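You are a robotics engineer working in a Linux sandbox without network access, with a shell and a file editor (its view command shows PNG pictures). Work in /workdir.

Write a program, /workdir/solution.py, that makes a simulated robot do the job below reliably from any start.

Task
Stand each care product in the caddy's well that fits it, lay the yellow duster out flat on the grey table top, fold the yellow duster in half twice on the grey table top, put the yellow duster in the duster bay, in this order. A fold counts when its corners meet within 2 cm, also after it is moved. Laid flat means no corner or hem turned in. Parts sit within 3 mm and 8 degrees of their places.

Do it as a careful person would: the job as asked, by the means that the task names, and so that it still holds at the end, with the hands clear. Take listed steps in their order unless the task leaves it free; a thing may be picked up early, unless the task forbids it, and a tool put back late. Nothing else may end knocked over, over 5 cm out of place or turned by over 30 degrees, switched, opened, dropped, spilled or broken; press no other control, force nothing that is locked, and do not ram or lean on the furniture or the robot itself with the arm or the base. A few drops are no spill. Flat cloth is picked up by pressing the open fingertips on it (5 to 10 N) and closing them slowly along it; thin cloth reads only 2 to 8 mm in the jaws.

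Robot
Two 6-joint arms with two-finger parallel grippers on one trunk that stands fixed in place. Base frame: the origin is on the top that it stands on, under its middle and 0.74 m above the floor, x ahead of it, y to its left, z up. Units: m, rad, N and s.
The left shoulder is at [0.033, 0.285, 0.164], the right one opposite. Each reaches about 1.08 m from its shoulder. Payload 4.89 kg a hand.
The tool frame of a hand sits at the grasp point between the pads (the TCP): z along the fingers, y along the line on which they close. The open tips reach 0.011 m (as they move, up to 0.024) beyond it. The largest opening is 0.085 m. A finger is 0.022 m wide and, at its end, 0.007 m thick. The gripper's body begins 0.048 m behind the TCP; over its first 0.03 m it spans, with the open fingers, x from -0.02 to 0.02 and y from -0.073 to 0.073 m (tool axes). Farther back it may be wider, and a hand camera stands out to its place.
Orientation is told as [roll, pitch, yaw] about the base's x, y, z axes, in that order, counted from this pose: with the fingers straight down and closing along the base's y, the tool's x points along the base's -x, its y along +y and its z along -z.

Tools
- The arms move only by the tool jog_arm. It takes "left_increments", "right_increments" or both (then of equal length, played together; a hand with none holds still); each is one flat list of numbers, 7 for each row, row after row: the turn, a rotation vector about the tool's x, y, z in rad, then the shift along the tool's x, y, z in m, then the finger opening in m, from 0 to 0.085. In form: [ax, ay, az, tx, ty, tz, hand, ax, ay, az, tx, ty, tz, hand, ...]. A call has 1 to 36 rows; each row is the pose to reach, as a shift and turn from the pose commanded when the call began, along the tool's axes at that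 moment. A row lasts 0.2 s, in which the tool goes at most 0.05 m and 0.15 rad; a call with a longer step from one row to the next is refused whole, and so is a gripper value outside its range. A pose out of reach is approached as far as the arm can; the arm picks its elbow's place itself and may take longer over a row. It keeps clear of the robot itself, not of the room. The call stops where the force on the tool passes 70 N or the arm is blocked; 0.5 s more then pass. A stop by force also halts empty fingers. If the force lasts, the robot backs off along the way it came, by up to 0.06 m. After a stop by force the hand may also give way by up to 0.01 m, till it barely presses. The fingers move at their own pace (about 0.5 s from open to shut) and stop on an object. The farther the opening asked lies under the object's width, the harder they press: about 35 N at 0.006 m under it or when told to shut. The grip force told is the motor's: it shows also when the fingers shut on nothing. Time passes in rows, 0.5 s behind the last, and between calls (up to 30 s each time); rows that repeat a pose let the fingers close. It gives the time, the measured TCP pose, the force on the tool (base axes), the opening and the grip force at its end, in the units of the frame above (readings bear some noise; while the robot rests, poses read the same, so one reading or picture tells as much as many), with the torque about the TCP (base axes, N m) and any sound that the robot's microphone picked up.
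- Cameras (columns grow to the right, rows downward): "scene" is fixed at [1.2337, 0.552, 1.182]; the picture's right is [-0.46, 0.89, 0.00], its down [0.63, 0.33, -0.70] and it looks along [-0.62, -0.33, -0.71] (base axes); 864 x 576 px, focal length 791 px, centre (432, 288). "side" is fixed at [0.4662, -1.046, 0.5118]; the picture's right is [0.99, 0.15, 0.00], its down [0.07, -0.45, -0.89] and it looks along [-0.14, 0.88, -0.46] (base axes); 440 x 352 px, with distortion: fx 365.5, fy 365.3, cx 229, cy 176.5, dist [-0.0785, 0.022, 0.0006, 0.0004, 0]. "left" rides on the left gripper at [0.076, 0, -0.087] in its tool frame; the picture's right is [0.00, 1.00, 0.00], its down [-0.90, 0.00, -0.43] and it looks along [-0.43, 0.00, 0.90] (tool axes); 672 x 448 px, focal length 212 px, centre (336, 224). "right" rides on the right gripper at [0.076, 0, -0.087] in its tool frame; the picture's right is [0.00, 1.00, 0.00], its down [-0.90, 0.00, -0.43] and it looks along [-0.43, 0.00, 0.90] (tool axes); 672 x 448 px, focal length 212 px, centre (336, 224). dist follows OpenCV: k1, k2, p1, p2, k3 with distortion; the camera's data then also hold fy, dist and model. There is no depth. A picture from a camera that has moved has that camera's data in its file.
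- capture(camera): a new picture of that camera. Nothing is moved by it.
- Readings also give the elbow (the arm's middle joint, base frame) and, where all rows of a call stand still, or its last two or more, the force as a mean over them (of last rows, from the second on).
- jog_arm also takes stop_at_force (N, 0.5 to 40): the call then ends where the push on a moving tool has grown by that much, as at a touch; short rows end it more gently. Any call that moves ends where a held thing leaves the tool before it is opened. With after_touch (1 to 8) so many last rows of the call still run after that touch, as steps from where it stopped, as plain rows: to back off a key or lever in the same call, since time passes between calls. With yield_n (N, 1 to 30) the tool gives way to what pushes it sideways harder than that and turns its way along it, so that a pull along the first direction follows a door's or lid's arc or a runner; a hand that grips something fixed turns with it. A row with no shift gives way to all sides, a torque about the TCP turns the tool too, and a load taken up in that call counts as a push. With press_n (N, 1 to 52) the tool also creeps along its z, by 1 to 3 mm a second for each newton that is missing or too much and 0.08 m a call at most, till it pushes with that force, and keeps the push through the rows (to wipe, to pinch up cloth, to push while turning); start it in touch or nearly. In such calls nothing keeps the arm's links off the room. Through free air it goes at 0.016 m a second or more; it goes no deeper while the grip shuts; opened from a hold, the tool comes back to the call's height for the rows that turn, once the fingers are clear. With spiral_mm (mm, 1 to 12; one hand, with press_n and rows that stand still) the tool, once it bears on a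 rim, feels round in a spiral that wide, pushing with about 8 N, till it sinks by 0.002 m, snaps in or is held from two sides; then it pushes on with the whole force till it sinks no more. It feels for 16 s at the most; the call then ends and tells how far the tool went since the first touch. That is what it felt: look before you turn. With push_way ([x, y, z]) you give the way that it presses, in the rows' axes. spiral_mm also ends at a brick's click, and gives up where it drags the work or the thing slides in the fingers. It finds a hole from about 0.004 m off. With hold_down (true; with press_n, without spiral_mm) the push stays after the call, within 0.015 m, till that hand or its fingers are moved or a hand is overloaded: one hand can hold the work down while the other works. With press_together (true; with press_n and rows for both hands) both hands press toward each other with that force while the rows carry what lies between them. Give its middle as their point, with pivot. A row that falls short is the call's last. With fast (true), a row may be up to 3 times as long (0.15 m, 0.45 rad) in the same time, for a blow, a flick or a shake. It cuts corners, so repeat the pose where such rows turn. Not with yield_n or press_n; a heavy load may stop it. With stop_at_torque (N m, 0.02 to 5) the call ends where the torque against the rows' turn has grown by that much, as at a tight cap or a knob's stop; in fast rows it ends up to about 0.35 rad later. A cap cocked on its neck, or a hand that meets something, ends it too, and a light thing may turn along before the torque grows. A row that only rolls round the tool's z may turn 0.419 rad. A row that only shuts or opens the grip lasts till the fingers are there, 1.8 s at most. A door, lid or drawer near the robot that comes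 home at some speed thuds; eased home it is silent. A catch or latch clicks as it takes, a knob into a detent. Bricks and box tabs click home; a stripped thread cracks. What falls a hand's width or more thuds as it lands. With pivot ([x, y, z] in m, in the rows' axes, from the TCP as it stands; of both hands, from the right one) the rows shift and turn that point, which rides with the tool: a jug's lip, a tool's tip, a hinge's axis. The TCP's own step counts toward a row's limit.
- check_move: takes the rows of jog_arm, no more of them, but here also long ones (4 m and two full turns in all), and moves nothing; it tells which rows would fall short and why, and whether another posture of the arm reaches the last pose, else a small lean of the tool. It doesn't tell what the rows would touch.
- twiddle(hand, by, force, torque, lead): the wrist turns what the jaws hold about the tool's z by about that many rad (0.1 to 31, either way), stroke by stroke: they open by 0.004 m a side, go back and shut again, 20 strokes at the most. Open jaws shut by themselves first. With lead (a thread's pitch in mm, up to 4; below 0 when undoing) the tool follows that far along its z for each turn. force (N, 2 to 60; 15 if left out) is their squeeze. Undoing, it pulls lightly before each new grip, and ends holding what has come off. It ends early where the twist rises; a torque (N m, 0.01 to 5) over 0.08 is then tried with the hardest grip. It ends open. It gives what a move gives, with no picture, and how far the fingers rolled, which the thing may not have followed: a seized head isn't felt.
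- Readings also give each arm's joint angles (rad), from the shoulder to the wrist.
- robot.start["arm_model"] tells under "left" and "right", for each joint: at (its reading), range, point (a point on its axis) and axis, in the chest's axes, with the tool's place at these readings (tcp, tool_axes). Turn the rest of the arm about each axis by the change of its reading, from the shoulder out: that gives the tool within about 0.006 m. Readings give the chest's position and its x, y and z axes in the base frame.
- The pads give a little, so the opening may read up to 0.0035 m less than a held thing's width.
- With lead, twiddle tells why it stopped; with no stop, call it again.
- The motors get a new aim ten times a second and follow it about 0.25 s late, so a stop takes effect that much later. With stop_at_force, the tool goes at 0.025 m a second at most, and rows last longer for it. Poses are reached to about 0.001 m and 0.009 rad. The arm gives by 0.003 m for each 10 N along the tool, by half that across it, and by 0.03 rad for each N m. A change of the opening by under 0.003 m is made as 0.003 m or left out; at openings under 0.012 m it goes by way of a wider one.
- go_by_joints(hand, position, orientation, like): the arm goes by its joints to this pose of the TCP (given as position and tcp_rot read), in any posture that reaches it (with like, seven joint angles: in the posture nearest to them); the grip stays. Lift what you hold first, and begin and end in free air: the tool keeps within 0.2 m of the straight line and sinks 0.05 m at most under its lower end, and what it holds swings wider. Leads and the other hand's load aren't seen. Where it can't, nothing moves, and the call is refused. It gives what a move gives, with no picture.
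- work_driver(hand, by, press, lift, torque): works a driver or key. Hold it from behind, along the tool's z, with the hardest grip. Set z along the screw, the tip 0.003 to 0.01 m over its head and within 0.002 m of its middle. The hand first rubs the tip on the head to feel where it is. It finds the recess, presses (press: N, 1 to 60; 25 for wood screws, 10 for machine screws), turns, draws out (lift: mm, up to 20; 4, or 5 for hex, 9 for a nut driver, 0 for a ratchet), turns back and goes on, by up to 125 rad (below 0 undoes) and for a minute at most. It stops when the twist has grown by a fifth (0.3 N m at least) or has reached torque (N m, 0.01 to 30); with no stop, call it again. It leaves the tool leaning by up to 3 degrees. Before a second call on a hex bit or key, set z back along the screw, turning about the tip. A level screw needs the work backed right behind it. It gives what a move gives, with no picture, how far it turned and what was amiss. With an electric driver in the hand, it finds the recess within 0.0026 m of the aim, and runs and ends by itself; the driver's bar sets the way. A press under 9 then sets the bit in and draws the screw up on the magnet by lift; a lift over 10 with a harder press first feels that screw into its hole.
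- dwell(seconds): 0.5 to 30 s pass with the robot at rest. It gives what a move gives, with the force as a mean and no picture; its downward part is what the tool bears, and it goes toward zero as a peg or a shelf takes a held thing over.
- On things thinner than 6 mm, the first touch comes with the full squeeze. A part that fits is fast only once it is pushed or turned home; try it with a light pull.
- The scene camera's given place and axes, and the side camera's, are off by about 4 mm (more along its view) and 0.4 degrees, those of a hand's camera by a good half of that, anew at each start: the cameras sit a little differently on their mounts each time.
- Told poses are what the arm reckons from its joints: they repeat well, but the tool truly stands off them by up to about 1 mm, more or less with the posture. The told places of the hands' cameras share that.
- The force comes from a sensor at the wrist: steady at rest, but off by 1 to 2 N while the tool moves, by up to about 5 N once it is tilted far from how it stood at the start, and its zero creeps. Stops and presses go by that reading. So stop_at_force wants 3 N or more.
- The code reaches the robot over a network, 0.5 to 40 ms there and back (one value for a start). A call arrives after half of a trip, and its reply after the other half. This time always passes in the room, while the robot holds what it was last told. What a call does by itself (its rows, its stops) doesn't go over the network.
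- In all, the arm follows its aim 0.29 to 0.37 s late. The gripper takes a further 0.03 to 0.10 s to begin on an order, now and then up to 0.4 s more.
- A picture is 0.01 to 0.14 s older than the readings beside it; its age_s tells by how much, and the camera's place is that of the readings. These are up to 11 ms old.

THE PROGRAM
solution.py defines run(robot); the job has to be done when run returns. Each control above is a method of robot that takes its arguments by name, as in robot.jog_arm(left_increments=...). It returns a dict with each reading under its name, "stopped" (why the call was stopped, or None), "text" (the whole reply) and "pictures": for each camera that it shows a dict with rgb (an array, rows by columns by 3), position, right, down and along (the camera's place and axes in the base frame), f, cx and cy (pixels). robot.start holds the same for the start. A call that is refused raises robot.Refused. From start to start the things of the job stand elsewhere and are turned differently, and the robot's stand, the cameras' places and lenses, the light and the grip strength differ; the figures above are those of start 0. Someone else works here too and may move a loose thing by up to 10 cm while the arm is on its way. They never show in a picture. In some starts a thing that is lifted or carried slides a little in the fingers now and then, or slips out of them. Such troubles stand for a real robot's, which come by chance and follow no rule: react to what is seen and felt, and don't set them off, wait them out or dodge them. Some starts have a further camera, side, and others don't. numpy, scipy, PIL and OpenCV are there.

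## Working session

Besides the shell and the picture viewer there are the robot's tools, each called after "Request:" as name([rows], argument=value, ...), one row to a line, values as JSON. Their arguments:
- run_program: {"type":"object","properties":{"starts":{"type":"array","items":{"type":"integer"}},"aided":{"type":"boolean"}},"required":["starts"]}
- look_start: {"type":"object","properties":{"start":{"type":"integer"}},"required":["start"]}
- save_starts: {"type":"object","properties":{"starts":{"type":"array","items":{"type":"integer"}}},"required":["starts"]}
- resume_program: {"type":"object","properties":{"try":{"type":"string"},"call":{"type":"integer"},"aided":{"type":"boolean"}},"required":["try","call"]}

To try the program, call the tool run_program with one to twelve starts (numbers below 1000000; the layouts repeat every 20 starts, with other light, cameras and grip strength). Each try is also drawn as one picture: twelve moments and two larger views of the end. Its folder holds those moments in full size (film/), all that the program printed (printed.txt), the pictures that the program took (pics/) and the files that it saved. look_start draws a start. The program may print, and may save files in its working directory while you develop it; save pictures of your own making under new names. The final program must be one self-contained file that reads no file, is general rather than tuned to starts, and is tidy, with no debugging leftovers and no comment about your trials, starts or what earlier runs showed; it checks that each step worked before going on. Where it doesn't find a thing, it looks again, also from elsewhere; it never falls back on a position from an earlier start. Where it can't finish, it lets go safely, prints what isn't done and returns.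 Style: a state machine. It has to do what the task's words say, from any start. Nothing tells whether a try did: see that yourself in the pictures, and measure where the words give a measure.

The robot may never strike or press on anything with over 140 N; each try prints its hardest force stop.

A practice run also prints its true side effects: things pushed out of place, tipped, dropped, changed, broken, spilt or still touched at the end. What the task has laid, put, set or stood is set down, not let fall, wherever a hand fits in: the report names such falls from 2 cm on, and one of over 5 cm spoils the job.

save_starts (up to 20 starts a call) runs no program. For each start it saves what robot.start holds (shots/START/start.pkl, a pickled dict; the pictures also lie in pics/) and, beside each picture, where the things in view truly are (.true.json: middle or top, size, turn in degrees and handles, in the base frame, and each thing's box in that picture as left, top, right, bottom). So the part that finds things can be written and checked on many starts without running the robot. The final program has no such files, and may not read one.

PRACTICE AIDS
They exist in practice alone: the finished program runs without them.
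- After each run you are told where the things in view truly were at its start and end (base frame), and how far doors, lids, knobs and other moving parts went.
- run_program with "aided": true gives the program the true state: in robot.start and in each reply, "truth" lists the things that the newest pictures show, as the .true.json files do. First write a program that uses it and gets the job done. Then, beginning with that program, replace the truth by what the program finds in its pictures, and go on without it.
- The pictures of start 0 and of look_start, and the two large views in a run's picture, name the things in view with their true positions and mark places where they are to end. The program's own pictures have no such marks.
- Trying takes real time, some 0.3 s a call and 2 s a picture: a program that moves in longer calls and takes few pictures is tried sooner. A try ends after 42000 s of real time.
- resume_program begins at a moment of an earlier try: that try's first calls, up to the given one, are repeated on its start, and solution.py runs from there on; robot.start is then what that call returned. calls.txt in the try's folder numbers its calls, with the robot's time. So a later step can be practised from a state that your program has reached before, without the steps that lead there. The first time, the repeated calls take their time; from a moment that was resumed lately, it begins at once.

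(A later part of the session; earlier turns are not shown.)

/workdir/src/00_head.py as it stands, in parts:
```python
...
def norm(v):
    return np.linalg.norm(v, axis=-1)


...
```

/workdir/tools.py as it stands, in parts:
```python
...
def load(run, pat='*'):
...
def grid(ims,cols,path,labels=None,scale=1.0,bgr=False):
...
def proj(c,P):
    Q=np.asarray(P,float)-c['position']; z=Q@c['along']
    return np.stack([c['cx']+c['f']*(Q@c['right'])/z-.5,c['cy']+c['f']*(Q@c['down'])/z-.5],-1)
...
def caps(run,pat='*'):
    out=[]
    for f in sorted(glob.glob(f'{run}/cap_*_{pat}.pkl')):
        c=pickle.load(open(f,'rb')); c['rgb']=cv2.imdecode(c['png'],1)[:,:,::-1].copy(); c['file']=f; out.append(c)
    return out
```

View /workdir/v/g.png

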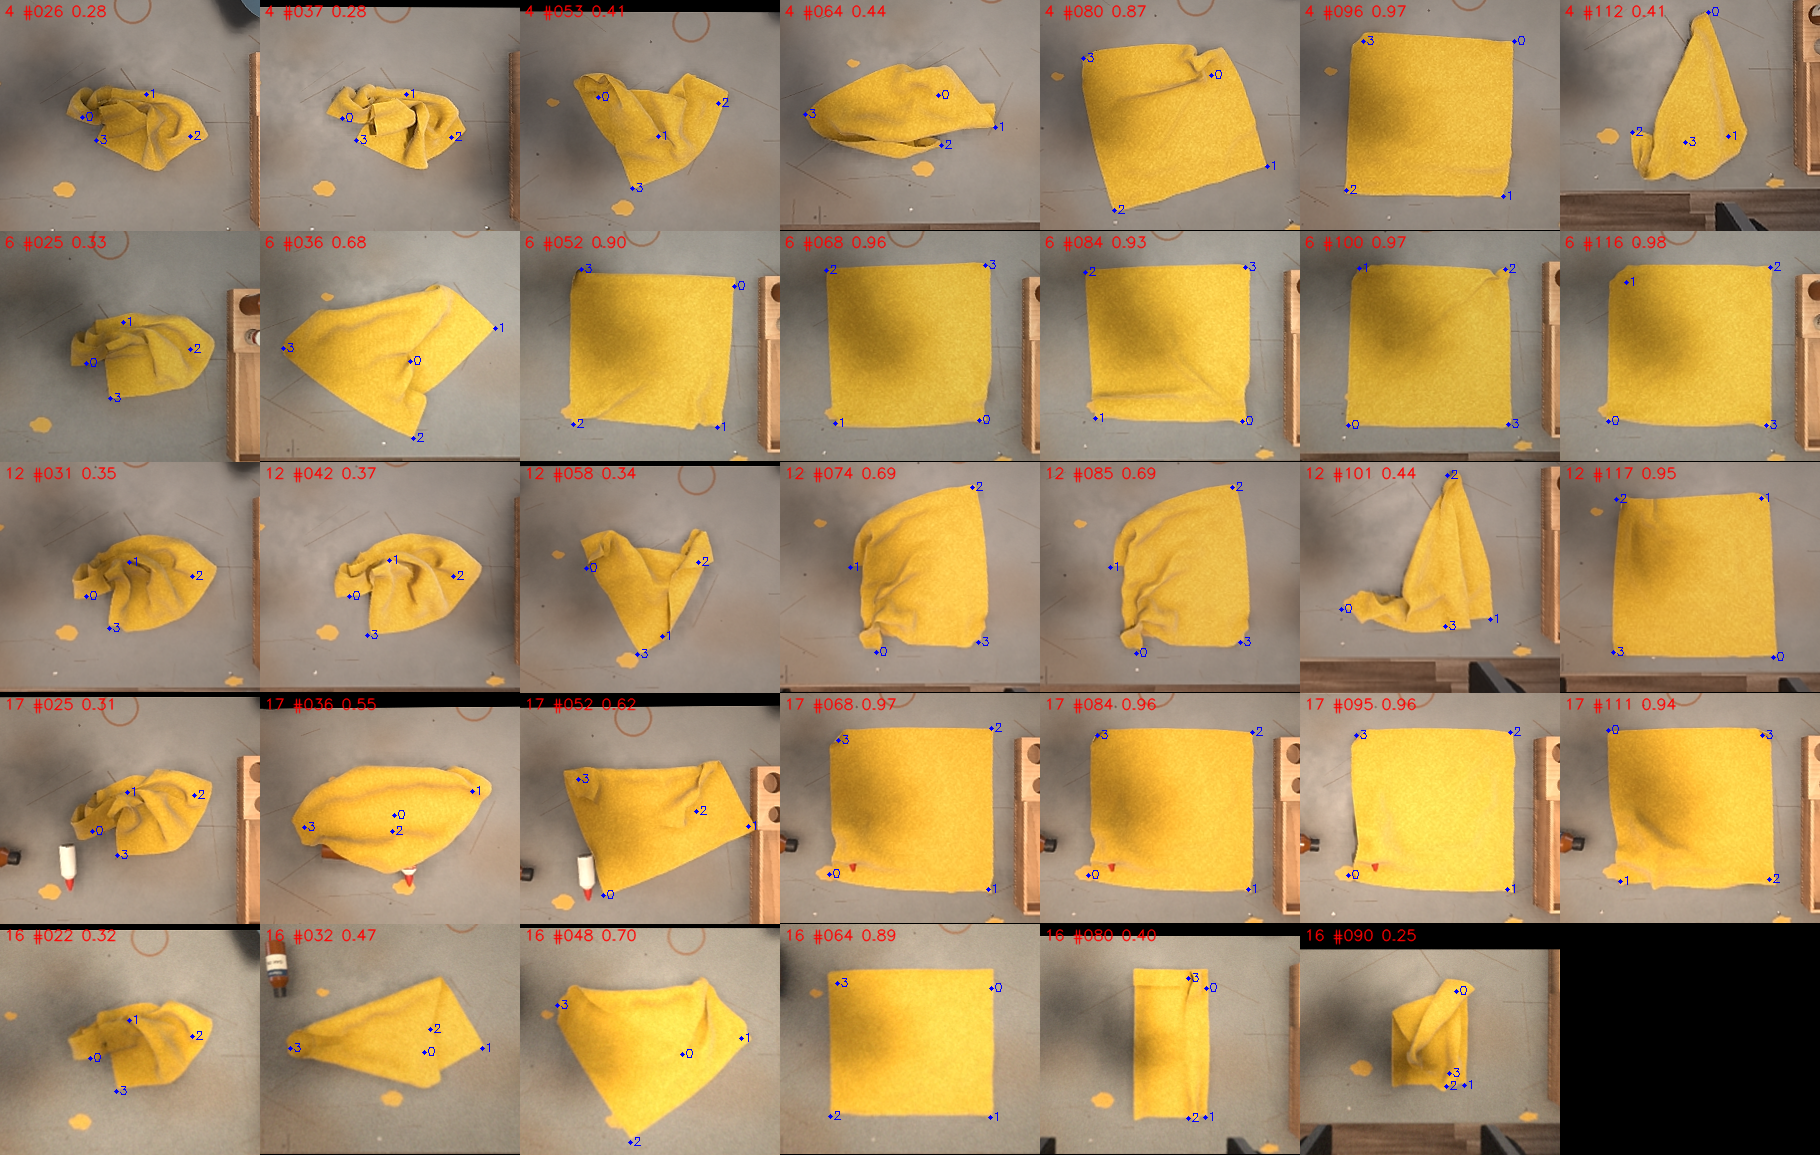

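```bash
cd /workdir; ls runs/004_start2 | grep cap_ | tr '\n' ' '; cat exp/e3.py; python3 - <<'E'
import tools
cs=tools.caps('runs/004_start2')
print(cs[0].keys()); 
for k,v in cs[1]['truth'].items(): print(v)
tools.grid([c['rgb'] for c in cs[:6]],3,'v/g.png',[c['tag'] for c in cs[:6]],.95)
E
```

```text
cap_001_survey.pkl cap_002_survey.pkl cap_003_survey.pkl cap_004_survey.pkl cap_005_survey.pkl cap_006_extra.pkl cap_007_scene.pkl cap_008_calib.pkl cap_009_calib.pkl cap_010_calib.pkl cap_011_calib.pkl cap_012_calib.pkl cap_013_calib.pkl cap_014_hover_beeswax_tin.pkl cap_015_around_beeswax_tin.pkl cap_016_gripped_beeswax_tin.pkl cap_017_lifted_beeswax_tin.pkl cap_018_over_beeswax_tin.pkl cap_019_above_beeswax_tin.pkl cap_020_in_beeswax_tin.pkl cap_021_left_beeswax_tin.pkl cap_022_hover_paint_pot.pkl cap_023_around_paint_pot.pkl cap_024_gripped_paint_pot.pkl cap_025_lifted_paint_pot.pkl cap_026_over_paint_pot.pkl cap_027_above_paint_pot.pkl cap_028_in_paint_pot.pkl cap_029_left_paint_pot.pkl cap_030_hover_filler_stick.pkl cap_031_around_filler_stick.pkl cap_032_gripped_filler_stick.pkl cap_033_lifted_filler_stick.pkl cap_034_over_filler_stick.pkl cap_035_above_filler_stick.pkl cap_036_in_filler_stick.pkl cap_037_left_filler_stick.pkl cap_038_hover_scratch_pen.pkl cap_039_around_scratch_pen.pkl cap_040_gripped_scratch_pen.pkl cap_041_lifted_scratch_pen.pkl cap_042_over_scratch_pen.pkl cap_043_above_scratch_pen.pkl cap_044_in_scratch_pen.pkl cap_045_left_scratch_pen.pkl cap_046_hover_glue_bottle.pkl cap_047_around_glue_bottle.pkl cap_048_gripped_glue_bottle.pkl cap_049_lifted_glue_bottle.pkl cap_050_over_glue_bottle.pkl cap_051_above_glue_bottle.pkl cap_052_in_glue_bottle.pkl cap_053_left_glue_bottle.pkl cap_054_hover_oil_bottle.pkl cap_055_around_oil_bottle.pkl cap_056_gripped_oil_bottle.pkl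 cap_057_lifted_oil_bottle.pkl cap_058_over_oil_bottle.pkl cap_059_above_oil_bottle.pkl cap_060_in_oil_bottle.pkl cap_061_left_oil_bottle.pkl cap_062_hover_wax_brush.pkl cap_063_around_wax_brush.pkl cap_064_gripped_wax_brush.pkl cap_065_trouble_wax_brush.pkl cap_066_trouble_scene.pkl cap_067_trouble2_wax_brush.pkl cap_068_scene.pkl def true_product(k):
    t=TRUTH[NAMES[k.name]]
    return Product(k,at_height(t['centre'],t['foot_top_z'][0]),UP,math.radians(t['yaw']))
def look_poses(H,hand,target,things,dist=0.19):
    yaw,pitch=np.meshgrid(np.arange(12)*math.pi/6,(0,-.3,.3,-.55))
    poses=make_pose([0,0,0],yaw.ravel(),pitch.ravel()); A=tool_axes(poses)
    poses[:,:3]=target-A@(np.array([.076,0,-.087])+dist*unit([-.2,0,1]))
    poses=H.arm[hand].unwound(poses)
    ok=H.gap(hand,poses,OPEN,things,PARKED[OTHER[hand]])>.015
    return poses[ok]
def run(robot):
    H=Hands(robot)
    for t in robot.start['truth']: TRUTH[t['name']]=t
    cad=Caddy(np.array(TRUTH['oak caddy']['centre'][:2])-[0.105,0],0.0)
    things=lambda *ex:[cad]+[true_product(k) for k in KINDS if k not in ex and NAMES[k.name] in TRUTH]
    for l,r in (((.48,.33,.30,0,.15,0),(.52,-.28,.26,0,.1,0)),((.50,.50,.40,0,0,0),(.36,-.28,.26,0,.45,0)),(None,(.42,-.10,.26,.3,.3,0))):
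        H.go({'right':np.array(r,float),**({'left':np.array(l,float)} if l else {})},openings={'left':OPEN,'right':OPEN})
        log(H,'err',H.pose('right')-H.aim['right'])
        if l: snap(H,'left','survey')
        snap(H,'right','survey')
    for r in ((.45,-.52,.26,-.4,.4,0),):
        try: H.travel('right',np.array(r,float),things()); snap(H,'right','extra')
        except Trouble as e: log(H,e)
    snap(H,'scene','scene')
    def park(h):
        if norm(H.aim[h]-PARKED[h])>.01: H.travel(h,PARKED[h],things())
    for hand in HANDS:
        park(OTHER[hand])
        C=look_poses(H,hand,at_height(cad.place,.028),things()); used=[]
        for j in range(3):
            cost=np.abs(C[:,4])+(.1*np.abs(C[:,3]) if not used else -np.min([np.minimum(np.abs(wrap(C[:,3]-u[3])),1.6) for u in used],0)+.1*np.abs(C[:,3]-used[-1][3]))
            used.append(C[np.argmin(cost)])
            try: H.travel(hand,used[-1],things()); snap(H,hand,'calib'); log(H,'calib',hand,used[-1],H.pose(hand)-H.aim[hand])
            except Trouble as e: log(H,e)
    for k in KINDS:
      for attempt in range(2):
        try:
            P=true_product(k)
            if TRUTH[NAMES[k.name]]['tilt']>10: log(H,'tipped',k.name); break
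            pl=plan_transfer(H,P,cad.seat(k),things(k))
            if not pl: log(H,'no plan',k.name); break
            c,hand,a,b=pl; log(H,'PLAN',k.name,hand,a,b)
            park(OTHER[hand]); w=min(OPEN,k.width+PICK_PLAY)
            H.travel(hand,moved(a,(0,0,k.height-k.grip_height+.035)),things(),w)
            snap(H,hand,'hover '+k.name)
            if norm(true_product(k).foot-P.foot)>.004: continue
            s=H.move({hand:a},stop_at_force=5); log(H,'down',s,H.pose(hand)-a)
            H.settle(hand,a)
            snap(H,hand,'around '+k.name)
            if norm(true_product(k).foot-P.foot)>.004:
                H.go({hand:moved(a,(0,0,.1))}); continue
            H.grip({hand:k.width-.005}); log(H,'grip',H.width(hand),H.reading[hand+'_gripper_force'],H.reading[hand+'_wrist_force'])
            snap(H,hand,'gripped '+k.name)
            H.go({hand:moved(a,(0,0,CARRY_FOOT))}); log(H,'lifted',H.width(hand),H.reading[hand+'_gripper_force'],H.reading[hand+'_wrist_force'])
            snap(H,hand,'lifted '+k.name)
            H.travel(hand,moved(b,(0,0,CARRY_FOOT-.006)),things(k),lowest=a[2]+CARRY_FOOT-.007)
            snap(H,hand,'over '+k.name)
            top=moved(b,(0,0,BLOCK_TOP-WELL_FLOOR+.006))
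            H.go({hand:top}); log(H,'above',H.pose(hand)-top); H.settle(hand,top); log(H,'settled',H.pose(hand)-top,H.width(hand))
            snap(H,hand,'above '+k.name); log(H,TRUTH[NAMES[k.name]])
            s=H.move({hand:moved(H.aim[hand],z=b[2]-.003)},stop_at_force=5); log(H,'insert',bool(s),H.pose(hand)-b,H.reading[hand+'_wrist_force'])
            if H.pose(hand)[2]-b[2]>.008:
                snap(H,hand,'rim '+k.name)
                way=(tool_axes(H.aim[hand]).T@-UP).tolist()
                s=H.play({hand:[H.aim[hand]]*2},press_n=8,spiral_mm=4,push_way=way); log(H,'spiral',s,H.pose(hand)-b,H.reading[hand+'_wrist_force']); print(H.reading['text'][:500])
                if H.pose(hand)[2]-b[2]>.003:
                    s=H.move({hand:moved(H.aim[hand],z=b[2]-.003)},stop_at_force=6); log(H,'insert2',bool(s),H.pose(hand)-b,H.reading[hand+'_wrist_force'])
            snap(H,hand,'in '+k.name)
            H.grip({hand:k.width+PLACE_PLAY})
            H.go({hand:moved(H.aim[hand],(0,0,.11))})
            snap(H,hand,'left '+k.name); log(H,'END',k.name,TRUTH[NAMES[k.name]]['centre'],TRUTH[NAMES[k.name]]['tilt'],cad.seat(k).foot)
            break
        except Trouble as e:
            log(H,'TROUBLE',e); print(H.reading['text'][:300]); snap(H,hand,'trouble '+k.name); snap(H,'scene','trouble scene')
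            H.grip({hand:OPEN}); H.move({hand:moved(H.aim[hand],z=.25)}); snap(H,hand,'trouble2 '+k.name)
    for h in HANDS: park(h)
    snap(H,'scene','scene')
dict_keys(['position', 'right', 'down', 'along', 'f', 'cx', 'cy', 'age_s', 'cam', 'tag', 'truth', 'seen', 'poses', 'aims', 'widths', 'time', 'png', 'rgb', 'file'])
{'name': 'oak oil bottle', 'centre': [0.52, -0.145, 0.053], 'size': [0.038, 0.038, 0.105], 'yaw': 140.0, 'tilt': 0, 'foot_top_z': [0.0, 0.105]}
{'name': 'touch-up paint pot', 'centre': [0.353, -0.387, 0.03], 'size': [0.047, 0.047, 0.059], 'yaw': -45.0, 'tilt': 0, 'foot_top_z': [0.0, 0.059]}
{'name': 'wax brush', 'centre': [0.181, -0.35, 0.053], 'size': [0.025, 0.025, 0.106], 'yaw': 73.0, 'tilt': 0, 'foot_top_z': [0.0, 0.106]}
{'name': 'scratch pen', 'centre': [0.292, -0.212, 0.038], 'size': [0.017, 0.017, 0.075], 'yaw': 110.0, 'tilt': 0, 'foot_top_z': [0.0, 0.075]}
{'name': 'beeswax tin', 'centre': [0.474, -0.289, 0.022], 'size': [0.056, 0.056, 0.043], 'yaw': -105.0, 'tilt': 0, 'foot_top_z': [0.0, 0.043]}
{'name': 'glue bottle', 'centre': [0.452, -0.472, 0.044], 'size': [0.03, 0.03, 0.088], 'yaw': -3.0, 'tilt': 0, 'foot_top_z': [0.0, 0.088]}
{'name': 'wax filler stick', 'centre': [0.33, -0.12, 0.03], 'size': [0.018, 0.018, 0.06], 'yaw': -78.0, 'tilt': 0, 'foot_top_z': [0.0, 0.06]}
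{'name': 'yellow duster', 'centre': [0.399, -0.011, 0.019], 'corners': [[0.462, 0.099, 0.002], [0.415, 0.141, 0.008], [0.372, -0.128, 0.033], [0.422, -0.136, 0.005]], 'top_z': 0.062, 'own_corners': [[0.429, -0.122, 0.001], [0.403, 0.028, 0.001], [0.437, 0.101, 0.001], [0.483, -0.059, 0.002]], 'lies_open': 0.28}
{'name': 'grey table top', 'top': [0.25, 0.0, 0.0], 'size': [1.18, 0.68], 'yaw': 90.0}
{'name': 'duster bay', 'top': [0.442, 0.33, 0.006], 'size': [0.208, 0.204], 'yaw': 90.0}
{'name': 'oak caddy', 'centre': [0.385, 0.33, 0.017], 'size': [0.22, 0.33, 0.034], 'yaw': 90.0, 'tilt': 0, 'foot_top_z': [0.0, 0.034]}
```

View /workdir/v/g.png

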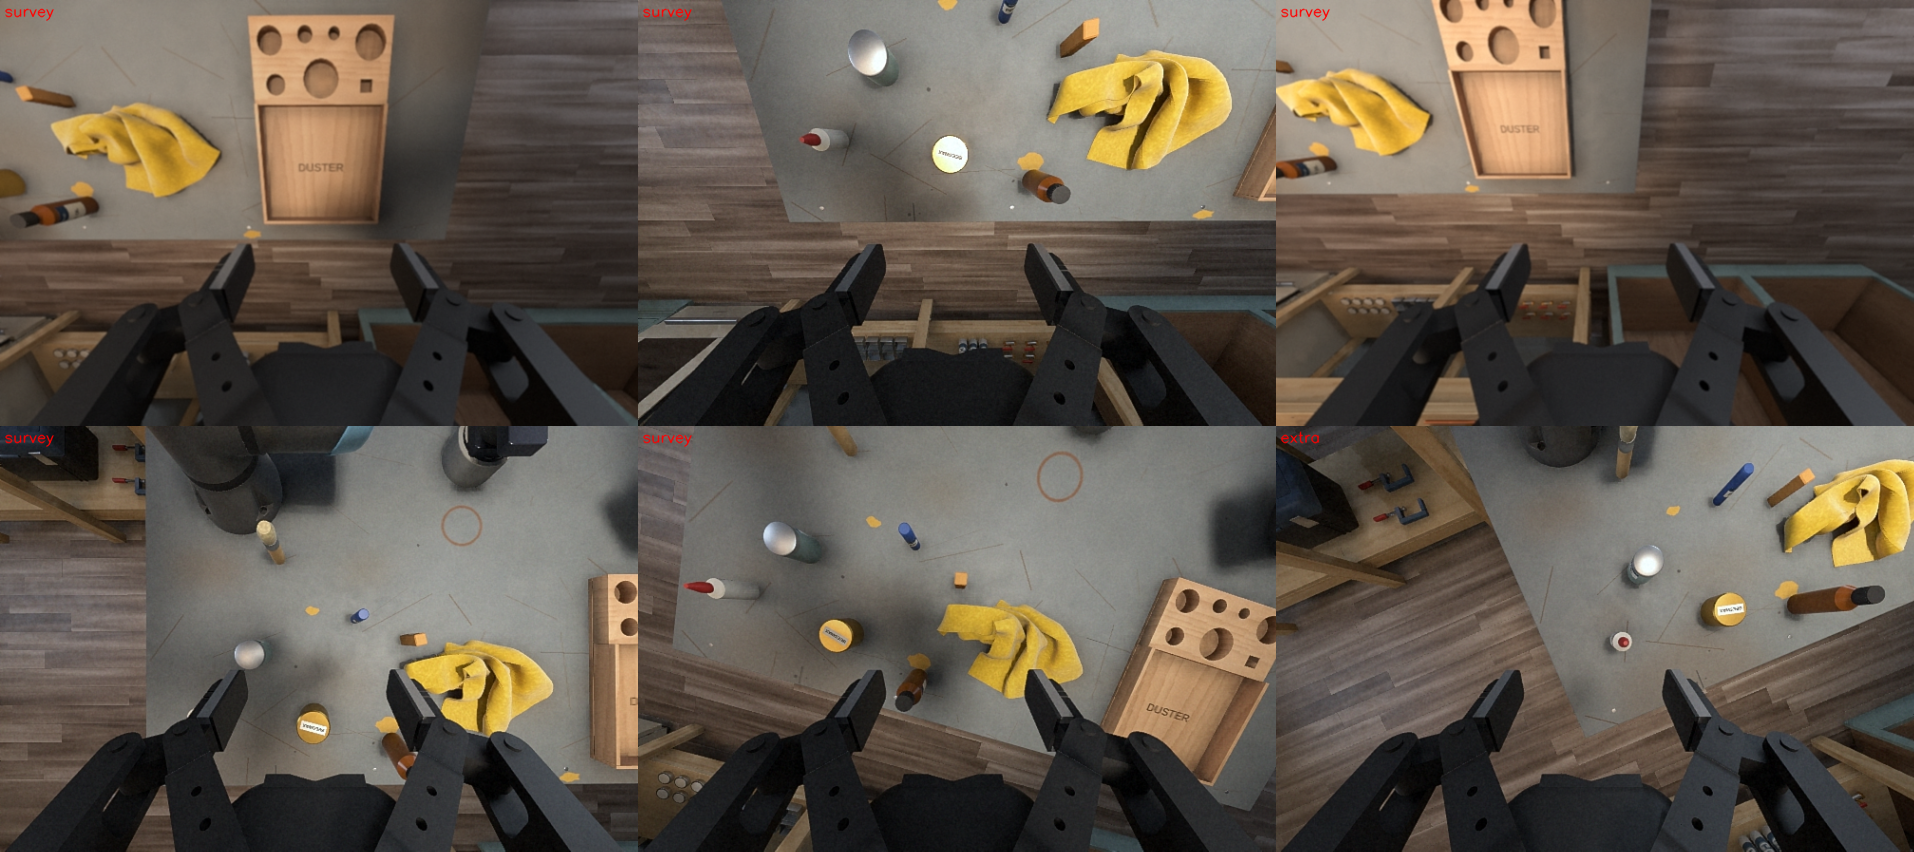

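```bash
cd /workdir; python3 - <<'E'
import tools
ims=[];lab=[]
for tag in ('hover','around','lifted','above','left'):
    for n in ('beeswax_tin','paint_pot','filler_stick','scratch_pen','glue_bottle','oil_bottle','wax_brush'):
        c=tools.caps('runs/004_start0',tag+'_'+n)[-1]
        ims.append(c['rgb'][110:340,216:456]); lab.append(tag)
tools.grid(ims,7,'v/g.png',lab,1.13)
E
```

```text
(no output)
```

View /workdir/v/g.png

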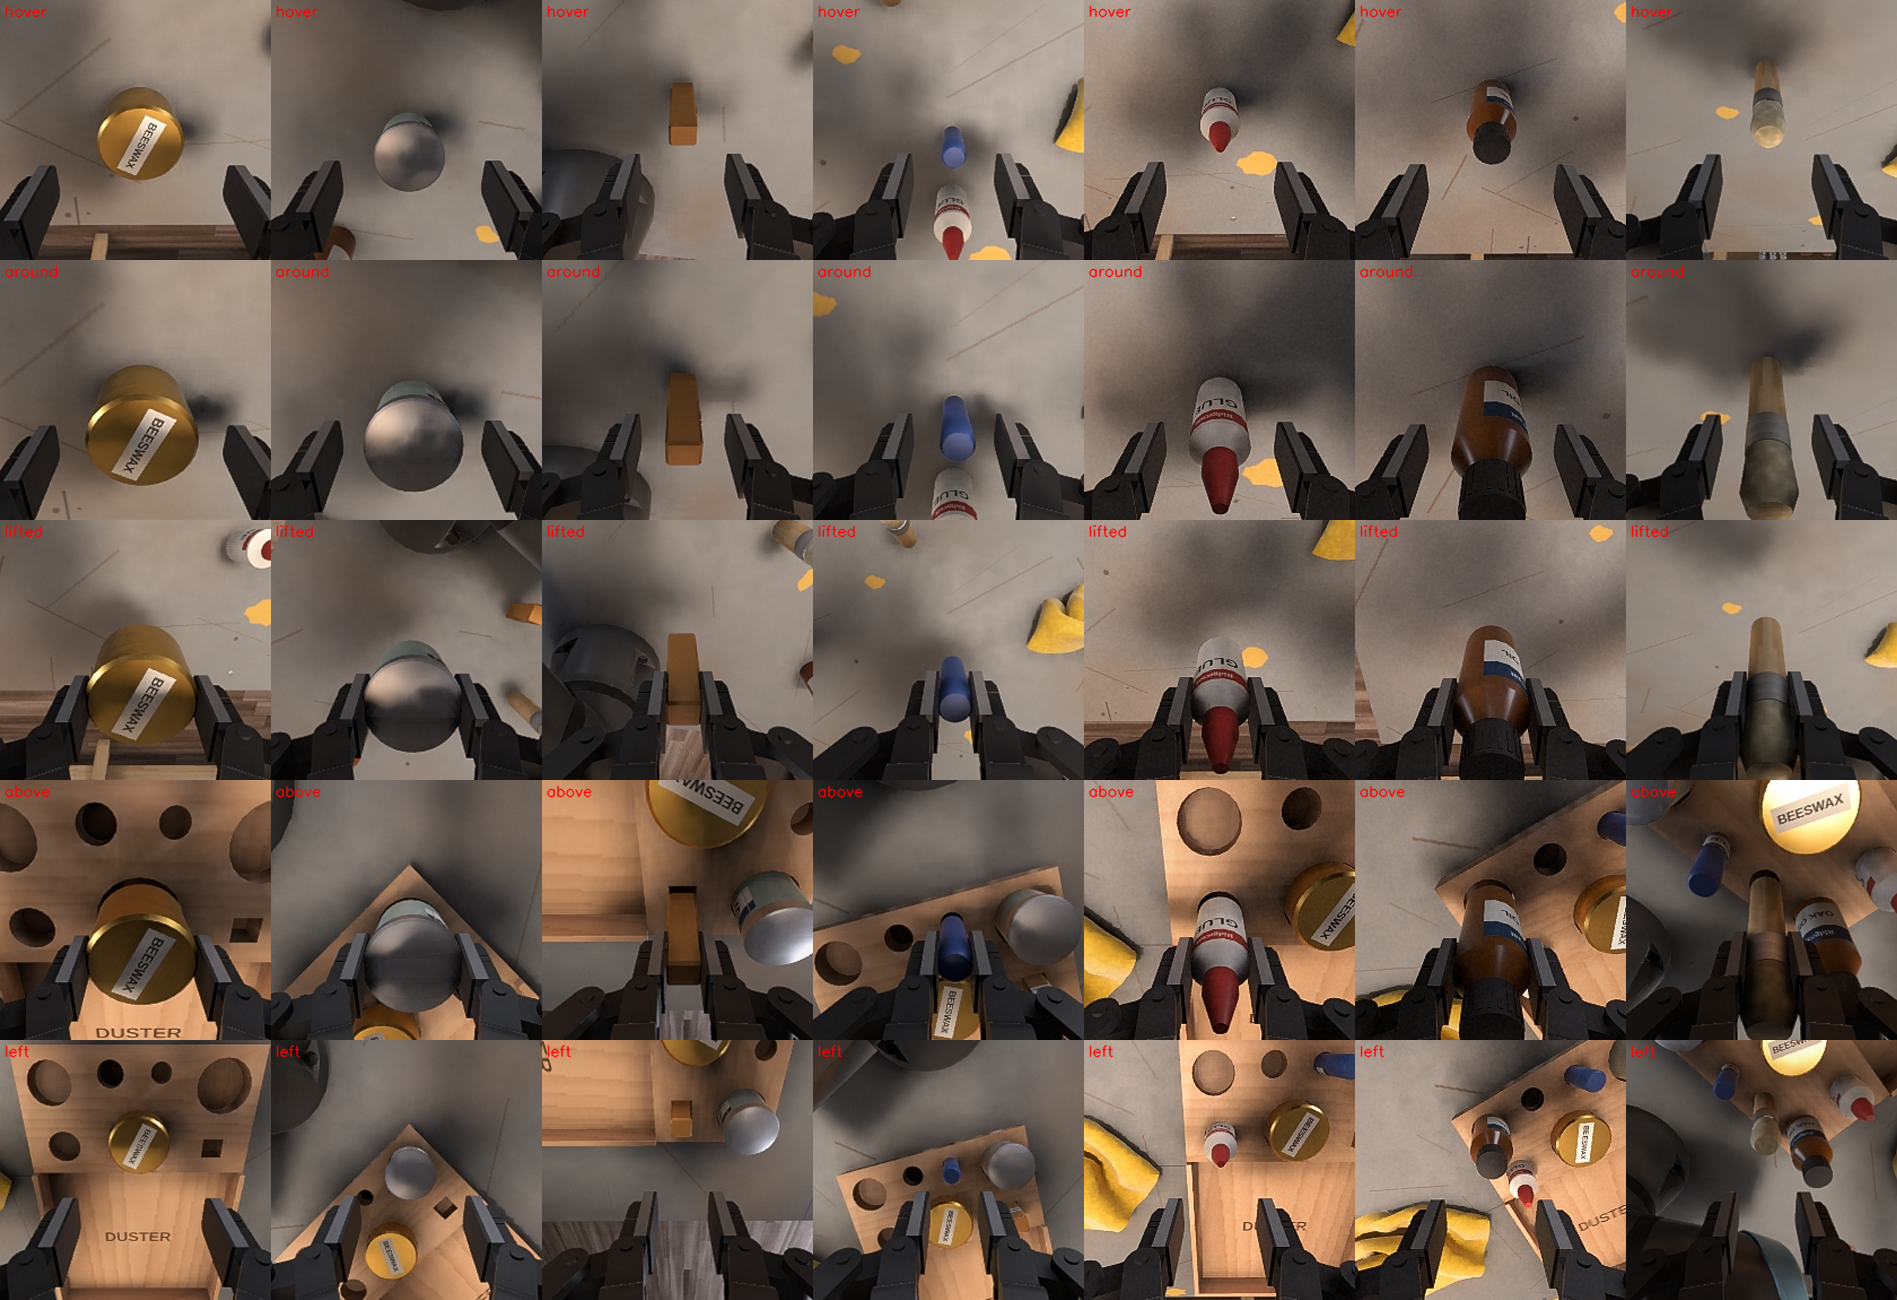

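```bash
cd /workdir; python3 - <<'E'
import tools,numpy as np,cv2
ims=[];lab=[]
# oblique views of every product for shape study
names=['beeswax tin','touch-up paint pot','wax filler stick','scratch pen','glue bottle','oak oil bottle','wax brush']
import glob
best={n:[] for n in names}
for r in sorted(glob.glob('runs/004_start*'))+sorted(glob.glob('runs/007_start*')):
    for f in sorted(glob.glob(r+'/cap_*.pkl')):
        import pickle
        c=pickle.load(open(f,'rb'))
        if c['cam']=='scene': continue
        for n in names:
            t=c['truth'].get(n)
            if not t or ('seen' in c and n not in c['seen']): continue
            if r.startswith('runs/007') and t['tilt']<60: continue
            m=np.array(t['centre']); d=m-c['position']; z=d@c['along']
            if z<.05: continue
            u=tools.proj(c,m)
            if not(70<u[0]<600 and 50<u[1]<215): continue
            if m[1]>.1: continue
            side=np.hypot(d[0],d[1])/np.linalg.norm(d) if t['tilt']<60 else 1
            if side>.6: best[n].append((side**2/np.linalg.norm(d),f,u,z,t))
for n in names:
    used=set();k=0
    for s,f,u,z,t in sorted(best[n],key=lambda b:-b[0]):
        if f.split('/')[1] in used: continue
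        used.add(f.split('/')[1]); c=pickle.load(open(f,'rb')); im=cv2.imdecode(c['png'],1)[:,:,::-1]
        h=212/z*.062
        M=np.array([[130/h,0,130-u[0]*130/h],[0,130/h,130-u[1]*130/h]])
        ims.append(cv2.warpAffine(np.ascontiguousarray(im),M,(260,260),flags=cv2.INTER_CUBIC)); lab.append(f[5:].replace('_start','s').replace('/cap','')[:12]+' %d'%t['tilt']); k+=1
        if k==5: break
    for _ in range(5-k): ims.append(np.zeros((260,260,3),'u1')); lab.append('')
o=[j*5+i for i in range(5) for j in range(7)]
tools.grid([ims[i] for i in o],7,'v/g.png',[lab[i] for i in o],1)
E
```

```text
(no output)
```

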